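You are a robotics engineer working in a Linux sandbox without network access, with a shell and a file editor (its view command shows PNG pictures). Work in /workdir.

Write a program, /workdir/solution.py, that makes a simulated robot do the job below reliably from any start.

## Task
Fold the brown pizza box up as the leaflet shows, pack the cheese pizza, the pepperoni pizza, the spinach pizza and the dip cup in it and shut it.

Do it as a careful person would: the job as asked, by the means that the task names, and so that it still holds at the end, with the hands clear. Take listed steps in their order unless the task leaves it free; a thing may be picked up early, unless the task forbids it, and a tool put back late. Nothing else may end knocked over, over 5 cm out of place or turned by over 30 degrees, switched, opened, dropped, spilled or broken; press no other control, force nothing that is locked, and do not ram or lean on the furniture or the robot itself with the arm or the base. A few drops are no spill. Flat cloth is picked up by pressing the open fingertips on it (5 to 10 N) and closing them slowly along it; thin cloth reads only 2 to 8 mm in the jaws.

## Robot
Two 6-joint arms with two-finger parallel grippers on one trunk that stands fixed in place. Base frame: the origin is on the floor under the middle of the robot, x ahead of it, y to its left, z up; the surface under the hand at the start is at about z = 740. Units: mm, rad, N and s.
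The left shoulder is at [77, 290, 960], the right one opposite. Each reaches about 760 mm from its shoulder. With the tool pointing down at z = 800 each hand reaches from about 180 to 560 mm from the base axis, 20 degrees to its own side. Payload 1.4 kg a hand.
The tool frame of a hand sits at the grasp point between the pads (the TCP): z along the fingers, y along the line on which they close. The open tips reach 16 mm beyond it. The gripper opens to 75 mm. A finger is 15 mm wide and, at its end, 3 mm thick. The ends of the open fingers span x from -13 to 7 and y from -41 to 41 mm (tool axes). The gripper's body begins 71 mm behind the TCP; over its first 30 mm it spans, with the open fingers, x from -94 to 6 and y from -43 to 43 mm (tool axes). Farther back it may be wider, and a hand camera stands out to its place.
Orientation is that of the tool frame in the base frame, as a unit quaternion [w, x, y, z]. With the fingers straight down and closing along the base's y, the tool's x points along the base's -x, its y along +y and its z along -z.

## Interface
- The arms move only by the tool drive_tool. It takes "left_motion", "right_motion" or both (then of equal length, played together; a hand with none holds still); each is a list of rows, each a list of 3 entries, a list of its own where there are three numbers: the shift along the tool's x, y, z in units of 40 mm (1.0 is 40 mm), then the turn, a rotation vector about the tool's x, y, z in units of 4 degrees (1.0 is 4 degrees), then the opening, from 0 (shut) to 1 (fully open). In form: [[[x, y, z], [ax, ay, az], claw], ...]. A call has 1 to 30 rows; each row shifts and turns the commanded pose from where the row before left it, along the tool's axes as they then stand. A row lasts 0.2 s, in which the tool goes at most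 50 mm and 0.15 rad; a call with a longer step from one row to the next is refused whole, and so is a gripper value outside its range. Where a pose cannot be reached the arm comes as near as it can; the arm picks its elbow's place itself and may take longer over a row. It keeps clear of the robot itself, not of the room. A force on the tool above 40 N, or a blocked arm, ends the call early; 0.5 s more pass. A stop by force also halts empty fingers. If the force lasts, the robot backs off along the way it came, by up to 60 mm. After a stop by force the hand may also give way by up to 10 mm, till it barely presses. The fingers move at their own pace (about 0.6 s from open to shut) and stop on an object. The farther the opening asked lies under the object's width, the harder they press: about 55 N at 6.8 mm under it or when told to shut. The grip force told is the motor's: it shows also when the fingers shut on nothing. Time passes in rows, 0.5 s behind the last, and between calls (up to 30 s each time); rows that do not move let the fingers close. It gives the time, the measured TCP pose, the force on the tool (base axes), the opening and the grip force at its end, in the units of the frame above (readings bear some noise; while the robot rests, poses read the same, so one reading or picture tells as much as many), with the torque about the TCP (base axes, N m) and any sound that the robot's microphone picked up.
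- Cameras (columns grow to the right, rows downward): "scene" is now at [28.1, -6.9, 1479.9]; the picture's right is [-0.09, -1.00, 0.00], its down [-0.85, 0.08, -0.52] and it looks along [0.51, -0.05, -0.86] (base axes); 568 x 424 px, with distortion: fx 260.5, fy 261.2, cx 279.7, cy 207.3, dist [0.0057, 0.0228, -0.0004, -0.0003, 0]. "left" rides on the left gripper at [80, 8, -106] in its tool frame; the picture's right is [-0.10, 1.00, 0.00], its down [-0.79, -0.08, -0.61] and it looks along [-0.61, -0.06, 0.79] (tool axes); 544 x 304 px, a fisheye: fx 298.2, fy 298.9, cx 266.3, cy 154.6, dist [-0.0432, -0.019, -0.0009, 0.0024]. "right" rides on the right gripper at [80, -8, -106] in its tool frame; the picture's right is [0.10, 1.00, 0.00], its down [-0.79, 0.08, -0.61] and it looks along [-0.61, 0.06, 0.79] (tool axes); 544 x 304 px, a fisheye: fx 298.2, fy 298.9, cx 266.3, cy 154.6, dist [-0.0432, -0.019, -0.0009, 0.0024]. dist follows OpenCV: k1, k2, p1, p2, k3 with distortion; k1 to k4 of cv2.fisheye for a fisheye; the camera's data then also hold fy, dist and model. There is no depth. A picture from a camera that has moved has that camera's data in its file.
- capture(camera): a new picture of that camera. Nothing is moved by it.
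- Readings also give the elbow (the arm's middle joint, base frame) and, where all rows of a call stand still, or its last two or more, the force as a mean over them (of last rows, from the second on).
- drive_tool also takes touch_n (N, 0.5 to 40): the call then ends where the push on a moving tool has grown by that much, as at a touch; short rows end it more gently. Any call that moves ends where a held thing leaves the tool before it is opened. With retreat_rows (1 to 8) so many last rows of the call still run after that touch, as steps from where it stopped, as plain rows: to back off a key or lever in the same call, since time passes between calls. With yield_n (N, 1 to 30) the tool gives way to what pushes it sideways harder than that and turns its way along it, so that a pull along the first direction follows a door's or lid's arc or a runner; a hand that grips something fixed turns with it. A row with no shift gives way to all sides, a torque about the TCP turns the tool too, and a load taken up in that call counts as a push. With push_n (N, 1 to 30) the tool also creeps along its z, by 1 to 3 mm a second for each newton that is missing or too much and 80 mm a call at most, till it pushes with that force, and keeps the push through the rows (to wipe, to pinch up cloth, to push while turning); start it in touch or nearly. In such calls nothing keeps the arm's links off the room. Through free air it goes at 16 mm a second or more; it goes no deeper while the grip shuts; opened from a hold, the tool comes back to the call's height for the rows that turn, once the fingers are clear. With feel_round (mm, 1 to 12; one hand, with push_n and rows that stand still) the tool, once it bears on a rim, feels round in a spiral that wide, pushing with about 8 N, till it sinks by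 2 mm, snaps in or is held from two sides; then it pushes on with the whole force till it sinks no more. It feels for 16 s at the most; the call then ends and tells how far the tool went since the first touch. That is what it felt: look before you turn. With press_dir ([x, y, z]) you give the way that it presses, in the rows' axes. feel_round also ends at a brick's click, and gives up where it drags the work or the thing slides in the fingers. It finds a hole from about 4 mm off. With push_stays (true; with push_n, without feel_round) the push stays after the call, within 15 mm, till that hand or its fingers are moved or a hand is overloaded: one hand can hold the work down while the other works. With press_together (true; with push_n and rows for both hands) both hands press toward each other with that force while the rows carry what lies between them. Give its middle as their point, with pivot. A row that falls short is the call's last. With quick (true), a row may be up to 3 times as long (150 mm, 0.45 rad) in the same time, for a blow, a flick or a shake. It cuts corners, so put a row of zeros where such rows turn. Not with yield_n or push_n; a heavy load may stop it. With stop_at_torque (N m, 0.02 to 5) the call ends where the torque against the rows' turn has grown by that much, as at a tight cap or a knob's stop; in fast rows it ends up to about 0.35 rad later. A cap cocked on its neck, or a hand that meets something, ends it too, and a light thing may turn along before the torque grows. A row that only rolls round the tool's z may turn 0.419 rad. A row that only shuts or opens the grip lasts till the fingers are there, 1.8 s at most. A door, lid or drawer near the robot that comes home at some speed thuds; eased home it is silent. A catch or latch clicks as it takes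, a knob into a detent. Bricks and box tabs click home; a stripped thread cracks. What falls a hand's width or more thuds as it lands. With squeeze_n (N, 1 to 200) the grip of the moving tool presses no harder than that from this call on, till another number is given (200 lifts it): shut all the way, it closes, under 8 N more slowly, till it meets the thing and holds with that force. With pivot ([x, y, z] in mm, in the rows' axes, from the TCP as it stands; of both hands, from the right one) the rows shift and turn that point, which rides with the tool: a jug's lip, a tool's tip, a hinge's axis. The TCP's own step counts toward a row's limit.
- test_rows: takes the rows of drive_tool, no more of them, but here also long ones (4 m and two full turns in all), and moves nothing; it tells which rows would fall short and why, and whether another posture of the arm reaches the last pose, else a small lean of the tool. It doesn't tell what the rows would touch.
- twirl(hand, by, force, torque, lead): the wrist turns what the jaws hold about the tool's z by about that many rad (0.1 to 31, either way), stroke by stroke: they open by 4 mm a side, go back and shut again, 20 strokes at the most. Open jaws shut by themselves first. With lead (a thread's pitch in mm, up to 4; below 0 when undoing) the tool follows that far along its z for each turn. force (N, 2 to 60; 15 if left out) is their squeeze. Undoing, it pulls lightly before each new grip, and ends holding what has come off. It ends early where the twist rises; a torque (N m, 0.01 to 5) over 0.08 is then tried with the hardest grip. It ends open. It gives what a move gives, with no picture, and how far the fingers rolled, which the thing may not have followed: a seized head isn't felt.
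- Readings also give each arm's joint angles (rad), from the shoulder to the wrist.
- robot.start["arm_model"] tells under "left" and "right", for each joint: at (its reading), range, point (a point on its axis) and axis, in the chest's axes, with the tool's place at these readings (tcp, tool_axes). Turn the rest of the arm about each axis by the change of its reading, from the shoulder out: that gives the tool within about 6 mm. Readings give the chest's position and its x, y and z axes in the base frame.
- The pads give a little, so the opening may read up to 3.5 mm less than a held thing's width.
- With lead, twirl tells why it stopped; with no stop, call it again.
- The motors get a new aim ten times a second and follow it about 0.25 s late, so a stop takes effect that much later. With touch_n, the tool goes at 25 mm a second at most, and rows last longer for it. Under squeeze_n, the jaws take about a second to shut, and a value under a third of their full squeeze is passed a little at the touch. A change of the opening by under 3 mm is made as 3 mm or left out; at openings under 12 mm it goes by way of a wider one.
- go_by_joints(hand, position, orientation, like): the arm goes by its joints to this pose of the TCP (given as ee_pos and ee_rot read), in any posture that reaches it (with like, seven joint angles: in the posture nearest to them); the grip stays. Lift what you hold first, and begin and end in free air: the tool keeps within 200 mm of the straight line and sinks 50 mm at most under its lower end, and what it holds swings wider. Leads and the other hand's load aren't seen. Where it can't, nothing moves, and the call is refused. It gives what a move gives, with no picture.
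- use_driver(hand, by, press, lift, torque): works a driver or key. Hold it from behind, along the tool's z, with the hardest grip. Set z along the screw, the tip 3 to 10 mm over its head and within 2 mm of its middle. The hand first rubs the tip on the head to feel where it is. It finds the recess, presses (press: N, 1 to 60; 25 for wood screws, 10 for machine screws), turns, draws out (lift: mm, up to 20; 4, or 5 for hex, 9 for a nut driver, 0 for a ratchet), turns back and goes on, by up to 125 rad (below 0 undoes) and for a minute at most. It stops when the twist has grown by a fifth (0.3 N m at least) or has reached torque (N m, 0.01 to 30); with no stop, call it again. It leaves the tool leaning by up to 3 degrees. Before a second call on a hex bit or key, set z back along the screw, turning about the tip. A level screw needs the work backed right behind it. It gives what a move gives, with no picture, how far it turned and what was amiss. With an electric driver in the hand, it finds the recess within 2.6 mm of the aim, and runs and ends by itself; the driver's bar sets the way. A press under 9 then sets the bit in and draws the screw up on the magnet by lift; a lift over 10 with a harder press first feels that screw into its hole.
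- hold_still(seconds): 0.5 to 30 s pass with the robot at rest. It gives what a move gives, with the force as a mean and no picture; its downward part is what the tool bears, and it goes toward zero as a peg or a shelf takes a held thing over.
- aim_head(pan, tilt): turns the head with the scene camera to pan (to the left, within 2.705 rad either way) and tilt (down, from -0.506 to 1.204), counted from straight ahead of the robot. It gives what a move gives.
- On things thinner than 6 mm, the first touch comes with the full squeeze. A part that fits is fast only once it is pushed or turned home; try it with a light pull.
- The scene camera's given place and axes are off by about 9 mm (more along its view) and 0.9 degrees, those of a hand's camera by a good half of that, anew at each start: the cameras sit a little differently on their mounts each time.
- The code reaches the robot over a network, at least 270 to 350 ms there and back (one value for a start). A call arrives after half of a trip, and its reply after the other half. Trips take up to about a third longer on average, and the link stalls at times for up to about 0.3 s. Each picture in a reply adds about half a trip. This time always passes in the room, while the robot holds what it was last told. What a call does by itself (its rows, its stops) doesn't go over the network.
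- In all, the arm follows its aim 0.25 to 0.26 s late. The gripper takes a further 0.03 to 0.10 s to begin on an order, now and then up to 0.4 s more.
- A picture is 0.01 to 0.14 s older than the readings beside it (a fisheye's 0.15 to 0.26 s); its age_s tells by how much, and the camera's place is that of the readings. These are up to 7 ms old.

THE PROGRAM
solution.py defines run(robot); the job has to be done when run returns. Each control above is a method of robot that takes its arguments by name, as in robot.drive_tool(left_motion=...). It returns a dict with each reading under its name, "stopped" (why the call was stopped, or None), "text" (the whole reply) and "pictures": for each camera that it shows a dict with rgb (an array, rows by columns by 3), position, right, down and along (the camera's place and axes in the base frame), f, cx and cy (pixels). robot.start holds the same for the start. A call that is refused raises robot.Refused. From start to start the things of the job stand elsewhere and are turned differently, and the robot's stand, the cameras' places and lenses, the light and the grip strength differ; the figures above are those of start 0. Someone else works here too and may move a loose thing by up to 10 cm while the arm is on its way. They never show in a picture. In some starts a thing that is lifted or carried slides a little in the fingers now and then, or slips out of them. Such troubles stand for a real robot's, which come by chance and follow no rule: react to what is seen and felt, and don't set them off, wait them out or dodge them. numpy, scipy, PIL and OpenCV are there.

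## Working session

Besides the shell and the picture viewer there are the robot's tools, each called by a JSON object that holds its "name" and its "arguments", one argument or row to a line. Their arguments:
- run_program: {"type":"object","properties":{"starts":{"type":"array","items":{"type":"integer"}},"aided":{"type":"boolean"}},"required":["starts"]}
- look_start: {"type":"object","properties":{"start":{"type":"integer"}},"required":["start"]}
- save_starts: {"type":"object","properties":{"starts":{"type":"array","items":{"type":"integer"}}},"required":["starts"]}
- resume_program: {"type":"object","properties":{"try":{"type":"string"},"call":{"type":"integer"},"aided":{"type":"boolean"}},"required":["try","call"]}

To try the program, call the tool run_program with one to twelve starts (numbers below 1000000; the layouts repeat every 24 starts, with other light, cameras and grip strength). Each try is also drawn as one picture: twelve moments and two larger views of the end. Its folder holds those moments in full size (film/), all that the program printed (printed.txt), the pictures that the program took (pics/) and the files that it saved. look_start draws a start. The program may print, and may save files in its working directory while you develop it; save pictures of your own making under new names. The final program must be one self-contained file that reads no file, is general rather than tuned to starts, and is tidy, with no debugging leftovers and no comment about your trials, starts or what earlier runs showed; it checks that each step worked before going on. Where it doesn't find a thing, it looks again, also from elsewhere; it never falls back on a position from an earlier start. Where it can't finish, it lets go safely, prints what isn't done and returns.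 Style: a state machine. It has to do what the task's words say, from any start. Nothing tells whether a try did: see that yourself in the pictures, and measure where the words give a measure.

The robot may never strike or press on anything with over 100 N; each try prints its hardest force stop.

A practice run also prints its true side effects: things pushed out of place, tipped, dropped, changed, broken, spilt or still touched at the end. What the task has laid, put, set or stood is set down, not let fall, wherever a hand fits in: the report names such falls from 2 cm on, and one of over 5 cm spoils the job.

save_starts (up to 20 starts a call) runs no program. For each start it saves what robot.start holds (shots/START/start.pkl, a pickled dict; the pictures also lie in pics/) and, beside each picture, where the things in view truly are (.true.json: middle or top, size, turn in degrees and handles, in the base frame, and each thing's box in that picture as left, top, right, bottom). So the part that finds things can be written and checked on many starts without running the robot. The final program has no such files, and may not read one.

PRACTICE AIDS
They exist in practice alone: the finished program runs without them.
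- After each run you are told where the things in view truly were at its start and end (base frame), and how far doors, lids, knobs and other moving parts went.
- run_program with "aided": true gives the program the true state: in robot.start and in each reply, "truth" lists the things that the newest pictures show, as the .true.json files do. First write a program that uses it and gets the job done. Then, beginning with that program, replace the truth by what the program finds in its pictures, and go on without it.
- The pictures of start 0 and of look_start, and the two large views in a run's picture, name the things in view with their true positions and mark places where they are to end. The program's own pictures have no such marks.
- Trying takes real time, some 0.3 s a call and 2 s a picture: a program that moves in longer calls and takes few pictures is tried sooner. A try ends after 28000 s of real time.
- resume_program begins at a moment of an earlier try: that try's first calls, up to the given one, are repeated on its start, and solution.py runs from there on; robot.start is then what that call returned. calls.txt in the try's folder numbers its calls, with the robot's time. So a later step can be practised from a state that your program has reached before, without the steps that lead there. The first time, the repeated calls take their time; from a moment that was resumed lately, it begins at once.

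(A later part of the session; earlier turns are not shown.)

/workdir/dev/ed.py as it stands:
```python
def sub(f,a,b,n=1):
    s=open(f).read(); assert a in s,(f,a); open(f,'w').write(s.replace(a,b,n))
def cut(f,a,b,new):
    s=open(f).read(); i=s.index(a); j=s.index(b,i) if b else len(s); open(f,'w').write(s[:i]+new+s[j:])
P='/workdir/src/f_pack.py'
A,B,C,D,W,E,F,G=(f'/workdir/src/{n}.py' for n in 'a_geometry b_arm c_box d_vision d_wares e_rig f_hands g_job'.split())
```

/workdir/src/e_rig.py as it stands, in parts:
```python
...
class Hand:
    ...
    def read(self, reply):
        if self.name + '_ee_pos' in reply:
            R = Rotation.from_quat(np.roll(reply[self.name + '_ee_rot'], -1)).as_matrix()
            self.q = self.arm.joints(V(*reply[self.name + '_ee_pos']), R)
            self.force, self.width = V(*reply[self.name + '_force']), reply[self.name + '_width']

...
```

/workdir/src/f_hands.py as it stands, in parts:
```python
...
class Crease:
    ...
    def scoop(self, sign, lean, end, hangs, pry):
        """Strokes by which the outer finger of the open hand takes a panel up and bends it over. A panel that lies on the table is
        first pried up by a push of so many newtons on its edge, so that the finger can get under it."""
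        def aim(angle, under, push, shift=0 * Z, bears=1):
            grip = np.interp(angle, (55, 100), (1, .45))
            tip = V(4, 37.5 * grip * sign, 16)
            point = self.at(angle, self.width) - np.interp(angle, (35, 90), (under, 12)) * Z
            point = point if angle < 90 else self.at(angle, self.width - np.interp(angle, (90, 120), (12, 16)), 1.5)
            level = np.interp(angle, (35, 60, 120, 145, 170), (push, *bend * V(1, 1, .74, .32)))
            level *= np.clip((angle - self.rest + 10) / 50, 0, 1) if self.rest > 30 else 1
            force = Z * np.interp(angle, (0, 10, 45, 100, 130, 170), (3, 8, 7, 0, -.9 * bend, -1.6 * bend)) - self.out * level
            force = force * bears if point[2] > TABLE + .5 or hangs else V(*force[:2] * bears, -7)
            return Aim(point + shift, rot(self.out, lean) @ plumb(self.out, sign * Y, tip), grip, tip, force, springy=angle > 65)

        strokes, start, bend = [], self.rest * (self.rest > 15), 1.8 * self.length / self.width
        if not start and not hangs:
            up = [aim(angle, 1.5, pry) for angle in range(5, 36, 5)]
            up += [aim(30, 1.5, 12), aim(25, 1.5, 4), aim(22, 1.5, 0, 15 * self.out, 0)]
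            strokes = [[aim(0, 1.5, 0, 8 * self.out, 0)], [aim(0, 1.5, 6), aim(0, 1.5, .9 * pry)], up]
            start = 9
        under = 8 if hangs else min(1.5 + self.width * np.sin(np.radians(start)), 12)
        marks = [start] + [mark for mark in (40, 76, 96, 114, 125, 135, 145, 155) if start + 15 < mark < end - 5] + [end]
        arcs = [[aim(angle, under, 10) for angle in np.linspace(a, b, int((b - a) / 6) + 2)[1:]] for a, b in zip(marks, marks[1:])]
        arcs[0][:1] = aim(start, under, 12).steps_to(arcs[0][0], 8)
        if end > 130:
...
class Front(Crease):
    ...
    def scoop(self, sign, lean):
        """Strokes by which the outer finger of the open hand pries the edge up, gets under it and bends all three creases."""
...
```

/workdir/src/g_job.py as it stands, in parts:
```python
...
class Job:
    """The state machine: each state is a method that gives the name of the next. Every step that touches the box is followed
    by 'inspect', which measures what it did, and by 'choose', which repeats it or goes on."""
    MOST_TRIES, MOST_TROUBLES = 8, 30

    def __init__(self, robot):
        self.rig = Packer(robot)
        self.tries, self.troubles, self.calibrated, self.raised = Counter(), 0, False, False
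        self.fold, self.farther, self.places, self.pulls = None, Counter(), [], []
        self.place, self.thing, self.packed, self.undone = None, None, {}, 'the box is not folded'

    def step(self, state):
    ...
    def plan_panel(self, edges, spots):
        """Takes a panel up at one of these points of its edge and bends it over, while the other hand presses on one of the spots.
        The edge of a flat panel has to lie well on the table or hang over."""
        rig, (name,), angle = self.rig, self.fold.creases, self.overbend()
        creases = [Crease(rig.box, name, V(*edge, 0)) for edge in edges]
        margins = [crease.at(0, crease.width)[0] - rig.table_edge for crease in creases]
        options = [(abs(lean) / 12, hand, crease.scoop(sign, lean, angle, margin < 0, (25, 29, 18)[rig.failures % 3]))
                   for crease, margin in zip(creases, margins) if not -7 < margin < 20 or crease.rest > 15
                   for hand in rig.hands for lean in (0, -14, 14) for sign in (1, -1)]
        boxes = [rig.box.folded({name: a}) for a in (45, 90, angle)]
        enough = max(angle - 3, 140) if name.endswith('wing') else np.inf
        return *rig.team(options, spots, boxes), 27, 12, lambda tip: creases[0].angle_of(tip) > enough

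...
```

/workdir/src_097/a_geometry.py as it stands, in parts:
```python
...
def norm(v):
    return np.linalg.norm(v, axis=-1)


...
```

```bash
cd /workdir; python3 - <<'E'
exec(open('/workdir/dev/ed.py').read())
sub(F,"""        first pried up by a push of so many newtons on its edge, so that the finger can get under it.\"\"\"
""","""        first pried up by a push of so many newtons on its edge, so that the finger can get under it.
        A push away from the robot lifts the yielding arm by itself, so less lift is asked for there.\"\"\"
""")
sub(F,"(3, 8, 7, 0, -.9 * bend, -1.6 * bend))","(*lifts, 0, -.9 * bend, -1.6 * bend))")
sub(F,"""        if not start and not hangs:
""","""        lifts = (1, 3, 1) if self.out @ X < -.5 else (3, 8, 7)
        if not start and not hangs:
""")
sub(G,"""        The edge of a flat panel has to lie well on the table or hang over.\"\"\"""","""        The edge of a flat panel has to lie well on the table or hang over, and an arm that is drawn far in takes it up badly.\"\"\"""")
sub(G,"""        options = [(abs(lean) / 12, hand, crease.scoop(sign, lean, angle, margin < 0, (25, 29, 18)[rig.failures % 3]))
""","""        options = [(abs(lean) / 12 + max(330 - norm((crease.foot - hand.arm.base)[:2]), 0) / 20, hand,
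                    crease.scoop(sign, lean, angle, margin < 0, (25, 29, 21)[rig.failures % 3]))
""")
sub(G,"MOST_TRIES, MOST_TROUBLES = 8, 30","MOST_TRIES, MOST_TROUBLES = 12, 40")
E
cat dev/dry.py | head -40; (NOLOOK=1 FIRST=flap OMP_NUM_THREADS=1 python3 dev/dry.py 2 > /tmp/d1.txt 2>&1 &  NOLOOK=1 OMP_NUM_THREADS=1 python3 dev/dry.py 20 > /tmp/d2.txt 2>&1; wait); cut -c1-200 /tmp/d1.txt /tmp/d2.txt
```

```text
# kinematic dry run of the whole job on a layout: dry.py start...
exec(open('/workdir/dev/off.py').read())
import sys, traceback, copy
cv2.setNumThreads(1)
if os.environ.get('UP'): exec(open('/workdir/src/g_job.py').read().replace("        elif loose:","        elif loose and box.folds(LID) > 35:"))
class Fake:
    Refused=KeyError
    def __init__(s,n): s.n=0; s.t=0; s.start=start(n); s.guard=99
    def bind(s,job): s.job=job; s.pose={h.name:h.arm.pose(h.sent) for h in job.rig.hands}; s.grip={h.name:h.aim.grip for h in job.rig.hands}
    def reply(s):
        r={'stopped':None,'text':'','clock':s.t}
        for h in s.job.rig.hands:
            p,R=s.pose[h.name]; r[h.name+'_ee_pos']=p; r[h.name+'_ee_rot']=np.roll(Rotation.from_matrix(R).as_quat(),1); r[h.name+'_width']=max(75*s.grip[h.name],s.job.thing.width-1 if s.job.thing else 2.5)
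            low=min((p+R@V(2,y*s.grip[h.name],16))[2] for y in (-37.5,37.5)); r[h.name+'_force']=[0,0,8 if low<742 else 0]
        return r
    def drive_tool(s,**k):
        s.n+=1; n=max(len(v) for a,v in k.items() if a.endswith('_motion')); s.t+=.2*n+.85
        for i in range(n):
            for h in HANDS:
                if h+'_motion' in k:
                    d,w,g=k[h+'_motion'][i]; p,R=s.pose[h]; assert norm(V(*d))*40<=50 and norm(np.radians(V(*w)*4))<=.15,(d,w)
                    s.pose[h]=(p+R@V(*d)*40,R@rotmat(np.radians(V(*w)*4))); s.grip[h]=g
            s.guard=min(s.guard,gap(*[h.balls(h.arm.joints(*s.pose[h.name]),s.grip[h.name],GUARD) for h in s.job.rig.hands]))
        return s.reply()
    def hold_still(s,seconds): s.n+=1; s.t+=seconds; return s.reply()
    def go_by_joints(s,**k): s.n+=1; return s.reply()
LOUD=os.environ.get('LOUD')
def say(*a):
    global COST
    if a[0] in('team','transfer'): COST=a[1] if a[0]=='team' else f'({a[2]},{a[4]})'
    if LOUD: print('    ',*a)
def peek(*a): pass
truly=measured=peek
Rig.view=lambda s,h=None: None
Hand.now=(lambda old: lambda s,tip=TIPS,grip=None: s.aim.by_tip(tip).but(force=0*Z) if hasattr(s,'aim') else old(s,tip,grip))(Hand.now)
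Rig.felt=Hands.expect_box=lambda *a: None
Hand.load=lambda s: s.aim.force
Hands.bear_down=lambda *a: None
Lid.felt_by=lambda s,h: (0,176)
def dry(n,first=None):
The box is folded, packed and shut.
2 238.0 shift[410. -84.] flap1.6 lid1.2 lid_back1.2 wing4.8 wing4.4 flap1.4 h111 pack(5.6,36) h66 pack(4.0,22) h62 pack(3.8,22) h68 pack(0.0,0) lid5.1 shut press_lid t=824 cpu=50
The box is folded, packed and shut.
20 218.0 shift[395.  60.] side4.3 side4.1 ear1.6 ear2.8 front2.7 tuck1.7 ear4.1 ear2.9 flap1.6 lid1.2 lid_back1.2 wing3.6 wing4.6 flap1.4 h67 pack(3.0,12) h65 pack(3.0,22) h65 pack(6.0,36) h59 pack(0.
```

```bash
cd /workdir; ls; cat dev/clean.sh; cat dev/b.sh; wc -l src/*
```

```text
clean_093.py
dev
pics
runs
shots
solution.py
src
src_091
src_093
src_097
start0
#!/bin/bash
cd /workdir; cat src/[a-z]_*.py | grep -vE '^\s*(say\(|peek\(|measured\(|view\.share =|if self\.box: say\()' > solution.py
python3 - <<'Q'
import ast,builtins,re,collections
s=open('/workdir/solution.py').read(); t=ast.parse(s)
stored=set(); loaded=collections.Counter(); attrs=collections.Counter(); defs=[]; sattrs=set()
for n in ast.walk(t):
    if isinstance(n,ast.Name): (stored.add(n.id) if isinstance(n.ctx,ast.Store) else loaded.update([n.id]))
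    elif isinstance(n,ast.Attribute): attrs.update([n.attr]) if isinstance(n.ctx,ast.Load) else sattrs.add(n.attr)
    elif isinstance(n,(ast.FunctionDef,ast.ClassDef)): stored.add(n.name); defs.append(n)
    elif isinstance(n,ast.arg): stored.add(n.arg)
    elif isinstance(n,ast.alias): stored.add(n.asname or n.name)
    elif isinstance(n,ast.ExceptHandler) and n.name: stored.add(n.name)
print('undefined',[k for k in loaded if k not in stored and not hasattr(builtins,k)])
print('unused',[k for k in stored if not loaded[k] and not attrs[k] and f"'{k}'" not in s and k!='_'], [a for a in sattrs if not attrs[a]])
for d in defs:
    if isinstance(d,ast.FunctionDef):
        st={n.id for n in ast.walk(d) if isinstance(n,ast.Name) and isinstance(n.ctx,ast.Store)}|{a.arg for a in d.args.args}
        ld={n.id for n in ast.walk(d) if isinstance(n,ast.Name) and isinstance(n.ctx,ast.Load)}
        if st-ld-{'_','self'}: print(d.name,st-ld-{'_','self'})
L=s.split('\n'); print(len(L),'lines; >140:',sum(len(l)>140 for l in L),' >150:',sum(len(l)>150 for l in L),'max',max(map(len,L)))
Q
#!/bin/bash
# b.sh [stop-before-state] [run-dir:call[:first-state] ...]
cd /workdir; cat src/[a-z]_*.py dev/hook.py ${EXP:+dev/$EXP.py} > solution.py
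python3 - "$@" >> solution.py <<'P'
import sys,base64,glob,os,zlib,re
print('MOST =',os.environ.get('MOST',999)); print('PEEK =',os.environ.get('PEEK',0)); print('CHEAT =',os.environ.get('CHEAT',0)); print('EXTRA =',os.environ.get('EXTRA',0))
a=sys.argv[1:] or ['']
print(f'LAST = {a[0]!r}; RESUMES = {{}}')
for r in a[1:]:
    run,n,first=(r.split(':')+[''])[:3]
    t=float(re.search(rf'^{n} ([\d.]+) s',open(f'/workdir/runs/{run}/calls.txt').read(),re.M)[1])
    print(f'RESUMES[{t}] = ({int(n)}, {base64.b64encode(zlib.compress(open(f"/workdir/runs/{run}/ck{int(n):04d}.pkl","rb").read()))!r}, {first!r})')
P
python3 -c "compile(open('/workdir/solution.py').read(),'s','exec')"
    68 src/a_geometry.py
   110 src/b_arm.py
   139 src/c_box.py
   281 src/d_vision.py
   105 src/d_wares.py
   392 src/e_rig.py
   540 src/f_hands.py
   198 src/f_pack.py
   429 src/g_job.py
  2262 total
```

```bash
cd /workdir; dev/clean.sh; cp -r src src_101; cat src/g_job.py
```

```text
undefined []
unused ['run'] []
2238 lines; >140: 0  >150: 0 max 140


# ---------------------------------------------------------------- the job

FRONT = ('front wall', 'wall top', 'inner wall')
LID = ('back wall', 'lid')
ENDS_OF_BOX = ('far ', 'near ')
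LOCKED = 245            # the least sum of the front's creases with the tabs in their slots
LOCKED_FRONT = {**dict(zip(FRONT, (90, 85, 95))), **{end + name: 90 for end in ENDS_OF_BOX for name in ('side', 'front ear')}}
FLAT_LID = dict.fromkeys(LID, 0)
SET = .65               # the share of a bend, beyond its first 11 degrees, that stays


@dataclass(frozen=True)
class Fold:
    """A step of the leaflet."""
    plan: str               # the method that plans it
    creases: tuple
    least: float            # what they add up to when it is done
    rest: float = 0.        # where a single crease should come to rest
    most: float = 0.        # how far it may be bent for that
    before: str = 'base'    # the panel that bars this step once it is up


BACK_EARS = [Fold('plan_ear', (end + 'back ear',), 85, 92, 165, 'back wall') for end in ENDS_OF_BOX]
TRAY_FOLDS = (*(Fold('plan_side', (end + 'side',), 83, 89, 160, end + 'front ear') for end in ENDS_OF_BOX),
              *(Fold('plan_ear', (end + 'front ear',), 78, 93, 165, 'front wall') for end in ENDS_OF_BOX),
              *(Fold('plan_ear', (end + 'side',), 80, 93, 165, 'front wall') for end in ENDS_OF_BOX),
              Fold('plan_front', FRONT, 80), Fold('plan_tuck', FRONT, LOCKED), *BACK_EARS)
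HANDLE = Fold('plan_flap', ('flap',), 12, 22, 45, 'back wall')
BACK_UP, LID_BACK, LID_UP = Fold('plan_lid', LID, 30, before='back wall'), Fold('plan_lid_back', LID, 0), Fold('plan_lid', LID, 30)
FLAP = Fold('plan_flap', ('flap',), 48, 53, 125, 'back wall')
LID_FOLDS = (*(Fold('plan_wing', (end + 'wing',), 87, 92, 168, 'back wall') for end in ENDS_OF_BOX), FLAP)


class Job:
    """The state machine: each state is a method that gives the name of the next. Every step that touches the box is followed
    by 'inspect', which measures what it did, and by 'choose', which repeats it or goes on."""
    MOST_TRIES, MOST_TROUBLES = 12, 40

    def __init__(self, robot):
        self.rig = Packer(robot)
        self.tries, self.troubles, self.calibrated, self.raised = Counter(), 0, False, False
        self.fold, self.farther, self.places, self.pulls = None, Counter(), [], []
        self.place, self.thing, self.packed, self.undone = None, None, {}, 'the box is not folded'

    def step(self, state):
        """Runs a state. Whatever goes wrong in it, the hands let go and the work is looked at anew."""
        try:
            return getattr(self, state)()
        except Exception as trouble:
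            print(f'{state}: {trouble}')
            say('error', traceback.format_exc(-4)) if not isinstance(trouble, (Trouble, self.rig.robot.Refused)) else 0
            self.troubles += 1
            self.rig.withdraw()
            return 'give_up' if self.troubles > self.MOST_TROUBLES else 'inspect' if self.calibrated else 'survey'

    def give_up(self):
        self.rig.withdraw()
        print('Not finished:', self.undone)

    # Looking

    def overview(self, guesses, span):
        """Clears the view and finds the box, in one of these states, with the scene camera; if need be from other sides."""
        rig = self.rig
        for hand in rig.hands:
            rig.park(hand)
        for pan in (None, .3, -.3):
            if pan is not None:
                rig.note(rig.robot.aim_head(pan=pan, tilt=1.))
            view = rig.view()
            seen = rig.find_box(view, guesses, span)
            if pan is not None:
                rig.note(rig.robot.aim_head(pan=0., tilt=1.))
            if seen:
                return view
        raise Trouble('the box is not found')

    def survey(self):
        rig = self.rig
        rig.box = None
        rig.forget()
        rig.note(rig.robot.aim_head(pan=0., tilt=1.))
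        for hand in rig.hands:
            rig.park(hand, afresh=True)
        view = self.overview([Box(450, -84 * side, 0, side) for side in (1, -1)], 400)
        plan = Plan(view)
        rig.table_edge, rig.leaflet = plan.table_edge(), plan.leaflet(rig.box)
        return 'calibrate'

    def calibrate(self):
        rig = self.rig
        before = rig.view()
        for hand in rig.hands:
            rig.calibrate(hand)
            rig.park(hand)
        after = rig.view()
        before.p, before.R = after.p, after.R
        for view in (before, after):
            view.register(rig.box, np.diag(np.repeat([20., 1], 3) ** 2))
        say('moved px', norm(before.project(rig.box.rim[0]) - after.project(rig.box.rim[0])).max())
        if norm(before.project(rig.box.rim[0]) - after.project(rig.box.rim[0])).max() > 1.5:
            raise Trouble('the blank has been moved')
        self.calibrated = True
        return 'inspect'

    def inspect(self):
        """Finds the box and the things, and measures the creases that the last step has worked on, and any back ear that it has knocked."""
        rig = self.rig
        view = self.overview([rig.box.folded(outcome) for outcome in rig.outcomes], 130)
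        self.note_table(view)
        free = list(rig.outcomes[-1])
        if free:
            views = [view]
            for _ in range(2):
                hand, aim = rig.vantage(self.fold.creases, views[1:])
                views.append(rig.look_from(hand, aim))
                rig.park(hand)
                rig.fit(views[-1], skip=free, earlier=views[:-1])
                rig.box = fold_to_fit(views, [rig.box.folded(outcome) for outcome in rig.outcomes], free)
            measured(self, free, views)
            short = self.fold.rest - rig.box.folds(self.fold.creases)
            if 0 < short < .6 * self.fold.rest:
                self.farther[self.fold] += min(short / SET, 15)
            if rig.box.folds(FRONT) > LOCKED - 60 * (rig.clicks > 1):
                rig.box = rig.box.folded(LOCKED_FRONT)
            if rig.box.folds(LID) < 4 + 3 * self.tries['make_fold', LID_BACK]:
                rig.box = rig.box.folded(FLAT_LID)
        rig.outcomes = [{}]
        for fold in BACK_EARS:
            made = fold.creases[0] not in free and rig.box.folds(fold.creases) > 60
            if made and rig.box.folds(LID) < 20 and view.shows_undone(rig.box, *fold.creases):
                self.fold = fold
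                rig.expect(fold.creases, [45], [8])
                return 'inspect'
        return 'choose'

    def note_table(self, view):
        """Notes where the things and their boards are, and the best place for the box."""
        rig, plan = self.rig, Plan(view)
        rig.table_edge, rig.leaflet = plan.table_edge(), plan.leaflet(rig.box)
        laid = {thing: foot for thing, foot in rig.feet.items() if rig.box.holds(foot)}
        rig.feet = {**laid, **rig.things_in(view)}
        if self.thing in rig.feet and rig.box.holds(rig.feet[self.thing]):
            self.note_packed(laid.get(self.thing, rig.feet[self.thing]))
        rig.feet = {**{thing: foot for thing, foot in rig.feet.items() if not rig.box.holds(foot)},
                    **{thing: rig.box.at(*spot) for thing, spot in self.packed.items()}}
        rig.boards = plan.boards(rig.box, rig.table_edge, [foot for foot in rig.feet.values() if not rig.box.holds(foot)])
        self.note_places(plan)

    def note_places(self, plan):
        """Ranks the places to which the box can be slid: square to the robot, within easy reach, clear of the other things.
        Flat panels are best taken up well on the table or well over its edge."""
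        rig, box, room = self.rig, self.rig.box, plan.room(self.rig.box, self.rig.table_edge)
        creased = box.angles['flap'] > 40 and box.angles['near wing'] > 40
        least = max(rig.table_edge + 102, 395) if creased else 395
        goals = np.array([(*box.centre[:2], box.yaw)] + [(least + x, y, 0) for x in range(-40, 31, 5) for y in range(-204, 205, 6)])
        outline = np.unique(((box.rim[0] - box.centre) @ box.axes * [.1, .1 * box.lid_side, 0]).round(), axis=0) * 10

        def placed(points, poses):
            return points @ rot(Z, poses[:, 2]).transpose(0, 2, 1) + poses[:, None] * [1, 1, 0]

        gaps = [sample(room, plan.cells(placed(outline, goals[0] + (goals - goals[0]) * share))[..., ::-1]).min(1)
                for share in (.33, .67, 1)]
        x, y, yaw = goals.T
        costs = abs(x - least) + abs(y + 84 * box.lid_side) / 2 + 5 * abs(yaw)
        costs += 4 * np.maximum(45 - gaps[-1], 0) + 20 * np.maximum(10 - np.min(gaps, 0), 0)
        if creased:
            costs += 3 * np.maximum(least - x, 0) * (least > 395)
        else:
            far_side = placed(np.array([(91, y * box.lid_side, 0) for y in range(-150, 330, 30)]), goals)
            costs += 4 * np.maximum(130 - rig.before_leaflet(far_side).min(1), 0)
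        for name, edge in (('near side', V(-140, 0, 0)), ('near wing', V(-127.7, 250 * box.lid_side, 0))):
            costs += 8 * np.maximum(22 - abs(placed(edge[None], goals)[:, 0, 0] - rig.table_edge - 6.5), 0) * (box.angles[name] < 15)
        order = 1 + costs[1:].argsort()
        self.places = [box.moved(*goals[i]) for i in order if costs[i] < costs[order[0]] + 250]
        self.place = self.places[0] if costs[0] > costs[order[0]] + (35 if box.angles['far side'] < 40 else 55) else None
        say('place', self.places[0].centre, round(costs[order[0]]), round(costs[0]), rig.table_edge, rig.leaflet.min(), {t.name[:4]: f.round().tolist() for t, f in rig.feet.items()})

    def note_packed(self, foot):
        """Counts the thing in hand as packed if that place, where it has been seen, is in the box."""
        if self.rig.box.holds(foot):
            self.packed[self.thing] = (foot - self.rig.box.centre) @ self.rig.box.axes
            self.thing = None

    def is_due(self, fold):
        """Whether a fold has still to be made. A little less will do where it has been made more than once."""
        box, allowance = self.rig.box, 2 * np.clip(self.tries['make_fold', fold] - 1, 0, 2)
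        return box.folds(fold.creases) < fold.least - allowance and box.angles[fold.before] < 30

    def folds_due(self):
        """The folds still to be made, in the leaflet's order. The flap's edge is turned up as a handle to raise the back wall by,
        a little at first. The lid then leans back, and is laid on the table for its own folds and for the packing."""
        slope = self.rig.box.folds(LID)
        self.raised |= not self.is_due(BACK_UP)
        if not self.raised:
            handle = HANDLE if self.tries['make_fold', BACK_UP] < 2 else FLAP
            return [fold for fold in (*TRAY_FOLDS, *([] if slope else [handle]), BACK_UP) if self.is_due(fold)]
        return [LID_BACK] if slope and not self.packed else [fold for fold in (*TRAY_FOLDS, *LID_FOLDS) if self.is_due(fold)]

    def choose(self):
        """Picks the first step that is not done yet."""
        rig, box, folds = self.rig, self.rig.box, self.folds_due()
        loose = [thing for thing in THINGS if thing not in self.packed]
        self.fold = folds[0] if folds else LID_UP
        if folds:
            unseated = box.folds(FRONT) > LOCKED and self.tries['seat', FRONT] < 1 + (rig.clicks < 2)
            state, what = ('seat', FRONT) if unseated else ('make_fold', self.fold)
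            self.undone = f'the {self.fold.creases[0]} is not folded, {len(loose)} things are not packed and the box is not shut'
        elif loose:
            state, self.thing, what = 'pack', loose[0], loose[0]
            self.undone = f'not packed: {", ".join(thing.name for thing in loose)}; the box is not shut'
        elif self.pulls and self.tries['put_board_back', len(self.pulls)] < 2:
            state, what = 'put_board_back', len(self.pulls)
        elif box.folds(LID) < 175.5 or not self.tries['press_lid', LID_UP]:
            ajar = box.folds(LID) > 168 and self.tries['press_lid', LID_UP] < 2 * max(self.tries['shut', LID_UP], 1)
            state = 'make_fold' if self.is_due(LID_UP) else 'press_lid' if ajar else 'shut'
            what, self.undone = LID_UP, 'the box is not shut'
        else:
            return 'finish'
        if self.place and box.folds(LID) < 10 and self.tries['shift', what] < 3 and not self.tries['make_room', what]:
            state = 'shift'
        rig.failures = self.tries[state, what]
        self.tries[state, what] += 1
        return state if self.tries[state, what] <= self.MOST_TRIES else 'give_up'

    def finish(self):
        for hand in self.rig.hands:
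            self.rig.park(hand)
        print('The box is folded, packed and shut.')

    # Folding

    def make_fold(self):
        try:
            plan = getattr(self, self.fold.plan)()
        except NoRoom:
            return 'make_room'
        self.rig.bend(*plan, more=self.farther[self.fold] / 10)
        return 'inspect'

    def make_room(self):
        """Finds the best place for the box at which the hands can make the fold."""
        rig, box, tried = self.rig, self.rig.box, [self.rig.box]
        self.tries['make_room', self.fold] += 1
        for place in self.places:
            if len(tried) < 20 and min(norm(place.centre - other.centre) for other in tried) > 17:
                tried.append(place)
                rig.box = box.moved(*place.centre[:2], 0)
                try:
                    getattr(self, self.fold.plan)()
                    self.place = rig.box
                    return 'shift'
                except NoRoom:
                    continue
                finally:
                    rig.box, rig.outcomes = box, [{}]
        return 'give_up'

    def shift(self):
        floor = [(0, 2)] if self.packed else [(x, y) for x in range(-70, 71, 20) for y in (-70, -40, -10)]
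        self.rig.drag(self.place, [floor, [(x, y) for x in range(-70, 71, 20) for y in (230, 260)]])
        return 'inspect'

    def seat(self):
        """Presses the inner wall right down, so that its tabs click home."""
        rig = self.rig
        aims = [(hand, Aim(rig.box.at(0, -88.5, 52), plumb(way * rig.box.axes[:, 1]), .8)) for hand in rig.hands for way in (1, -1)]
        hand, aim = min(aims, key=lambda pair: rig.strain(pair[0], pair[1:]) + norm(pair[1].point - pair[0].arm.base) / 100)
        rig.press(hand, aim, 32)
        rig.let_up(hand)
        return 'inspect'

    # The plan for a fold is the working hand, its strokes, the other hand's stance and press, and the seconds to hold the bend.

    def overbend(self):
        return min(self.fold.rest / SET + 11 + self.farther[self.fold], self.fold.most)

    def plan_panel(self, edges, spots):
        """Takes a panel up at one of these points of its edge and bends it over, while the other hand presses on one of the spots.
        The edge of a flat panel has to lie well on the table or hang over, and an arm that is drawn far in takes it up badly."""
        rig, (name,), angle = self.rig, self.fold.creases, self.overbend()
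        creases = [Crease(rig.box, name, V(*edge, 0)) for edge in edges]
        margins = [crease.at(0, crease.width)[0] - rig.table_edge for crease in creases]
        options = [(abs(lean) / 12 + max(330 - norm((crease.foot - hand.arm.base)[:2]), 0) / 20, hand,
                    crease.scoop(sign, lean, angle, margin < 0, (25, 29, 21)[rig.failures % 3]))
                   for crease, margin in zip(creases, margins) if not -7 < margin < 20 or crease.rest > 15
                   for hand in rig.hands for lean in (0, -14, 14) for sign in (1, -1)]
        boxes = [rig.box.folded({name: a}) for a in (45, 90, angle)]
        enough = max(angle - 3, 140) if name.endswith('wing') else np.inf
        return *rig.team(options, spots, boxes), 27, 12, lambda tip: creases[0].angle_of(tip) > enough

    def plan_side(self):
        name, = self.fold.creases
        sign = PANELS[name][2][0]
        names = [name.replace('side', part) for part in ('side', 'front ear', 'back ear')]
        self.rig.expect(names, (45, 0, 0), (86, -10, -10), (91, -28, -28))
        return self.plan_panel([(140 * sign, y) for y in range(-60, 61, 30)],
                               [(x * sign, y) for x in range(-35, 26, 15) for y in range(-80, 81, 20)])

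    def plan_wing(self):
        sign = PANELS[self.fold.creases[0]][2][0]
        self.rig.expect(self.fold.creases, [45], [96])
        return self.plan_panel([(127.7 * sign, y) for y in range(215, 291, 25)],
                               [(x * sign, y) for x in range(-35, 26, 15) for y in range(170, 311, 20)])

    def plan_flap(self):
        self.rig.expect(self.fold.creases, [self.fold.rest / 2], [self.fold.rest + 7])
        return self.plan_panel([(x, 367) for x in (-30, 0, 30)], [(x, y) for x in range(-40, 41, 20) for y in range(195, 271, 15)])

    def plan_ear(self):
        """Rolls an ear in. A side that leans out is drawn in by its front ear."""
        rig, name, angle = self.rig, self.fold.creases[0].replace('side', 'front ear'), self.overbend()
        toward = PANELS[name][2][1]
        crease = Crease(rig.box, name, V(138 * np.sign(PANELS[name][3][0, 0]), 127 * toward, 0))
        leans = [(hand, tilt, rot(np.cross(crease.foot - hand.arm.base, Z), tilt)) for hand in rig.hands for tilt in (0, 10, 20, 30)]
        options = [((tilt / 18) ** 2 + (first + 8) / 18, hand, crease.roll(sign, lean, first, angle, self.fold.rest, 22 * (toward < 0)))
                   for hand, tilt, lean in leans for sign in (1, -1) for first in (-8, 7, 22)]
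        spots = [(x, y) for x in range(-40, 41, 20) for y in ((0, 20, 40, 60, 80) if toward < 0 else (-50, -30, 200, 230, 260, 290))]
        rig.expect([name, PANELS[name][0]][:1 + (toward < 0)], (45, 86), (88, 76), (88, 86))
        return *rig.team(options, spots, [rig.box.folded({name: a}) for a in (90, angle)], grip=.8), 16, 12

    def team_for_front(self, strokes, rows):
        rig = self.rig
        options = [(abs(lean) / 12 + abs(x) / 25, hand, strokes(Front(rig.box, x), sign, lean))
                   for hand in rig.hands for x in (0, -15, 15) for lean in (0, -14, 14) for sign in (1, -1)]
        boxes = [rig.box.folded(dict(zip(FRONT, (90, a, a)))) for a in (30, 50)]
        return rig.team(options, [(x, y) for x in range(-40, 41, 20) for y in rows], boxes, grip=.8)

    def plan_front(self):
        self.rig.expect(FRONT, (22, 15, 0), (52, 47, 2))
        return *self.team_for_front(Front.scoop, range(-10, 61, 14)), 18, 10

    def plan_tuck(self):
        self.rig.clicks = 0
        self.rig.expect(FRONT, (55, 55, 35), (88, 75, 60), (90, 83, 96))
        return *self.team_for_front(Front.tuck, (60, 80, 120, 160)), 20, 1

    def plan_lid(self):
        rig = self.rig
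        options = [(abs(lean) / 12, hand, Lid(rig.box).lift(sign, lean))
                   for hand in rig.hands for lean in (0, -14, 14, -26, 26) for sign in (1, -1)]
        boxes = [rig.box.folded(dict(zip(LID, angles))) for angles in ((45, 20), (90, 14))]
        rig.expect(LID, (8, 10), (30, 2), (30, 42), (40, 11))
        return *rig.team(options, [(x, y) for x in (-8, 0, 8) for y in (-12, -4, 4)], boxes), 15, 10

    def plan_lid_back(self):
        rig = self.rig
        options = [(abs(lean) / 12 + abs(x) / 25, hand, Lid(rig.box).lay(sign, lean, x))
                   for hand in rig.hands for x in (0, -25, 25) for lean in (0, -14, 14) for sign in (1, -1)]
        rig.expect(LID, (2, 0), (18, 4))
        return *rig.team(options, [(x, y) for x in range(-40, 41, 20) for y in (-40, -20, 0)], [rig.box], grip=.8), 15, 10

    # Packing and shutting

    def pack(self):
        """Packs a thing. After a failure it sees whether that lies at a board's edge, and after two it seeks the thing anew."""
        rig, failures = self.rig, self.rig.failures % 3
        if self.thing not in rig.feet or failures == 2:
            rig.feet[self.thing] = rig.seek(self.thing)
        elif failures and .3 < table_round(rig.view(), rig.feet[self.thing], 45) < .9:
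            return 'clear_board'
        self.note_packed(foot := rig.feet[self.thing])
        try:
            if self.thing:
                rig.transfer(self.thing, foot)
        except NoRoom:
            rig.feet[self.thing] = foot
            return 'pull_board'
        return 'inspect'

    def board(self):
        """The hand nearest to the thing to be packed, that thing's foot, and spots on the board that it touches."""
        rig, foot = self.rig, self.rig.feet[self.thing]
        for hand in rig.hands:
            rig.park(hand)
        spots = Plan(rig.view()).board_under(rig.box, rig.table_edge, foot)
        if not (norm(spots - foot) > 45).any():
            raise Trouble(f'the {self.thing.name} cannot be taken where it lies')
        return min(rig.hands, key=lambda hand: norm(foot - hand.arm.base)), foot, spots

    def pull_board(self):
        """Draws a board nearer with a thing that is out of reach."""
        hand, foot, spots = self.board()
        toward = (hand.arm.base - foot) * [1, 1, 0]
        if norm(toward) < 620:
            raise Trouble(f'the {self.thing.name} cannot be taken where it lies')
        self.pulls.append(self.rig.pull(hand, foot, spots, 70 * unit(toward)))
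        return 'inspect'

    def clear_board(self):
        """Draws a board away from a thing that lies half on it or hard by it."""
        hand, foot, spots = self.board()
        away = (spots - foot)[np.argsort(abs(norm(spots - foot) - 55))[:40]].mean(0) * [1, 1, 0]
        self.pulls.append(self.rig.pull(hand, foot, spots, 35 * unit(away)))
        return 'inspect'

    def put_board_back(self):
        self.rig.slide(*self.pulls[-1])
        self.pulls.pop()
        return 'inspect'

    def expect_lid(self):
        rest = min(self.rig.box.angles['flap'], 70)
        self.rig.expect((*LID, 'flap'), (90, 90, 88), (88, 76, rest), (50, 50, rest))

    def shut(self):
        self.expect_lid()
        self.rig.shut()
        return 'inspect'

    def press_lid(self):
        """Pushes the lid right down at its front."""
        rig = self.rig
        self.expect_lid()
        hand, top = rig.hands[::rig.box.lid_side][1], Lid(rig.box).guide(166, 50)
        rig.travel(hand, top.shifted(60 * Z))
        rig.move(hand, top.shifted(8 * Z, force=-2 * Z), top.but(force=-4 * Z), speed=5, still=2)
        peek(hand, 'press', 0)
        rig.wait(10)
        rig.let_up(hand)
        return 'inspect'


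def run(robot):
    job, state = Job(robot), 'survey'
    while state:
        state = job.step(state)
```

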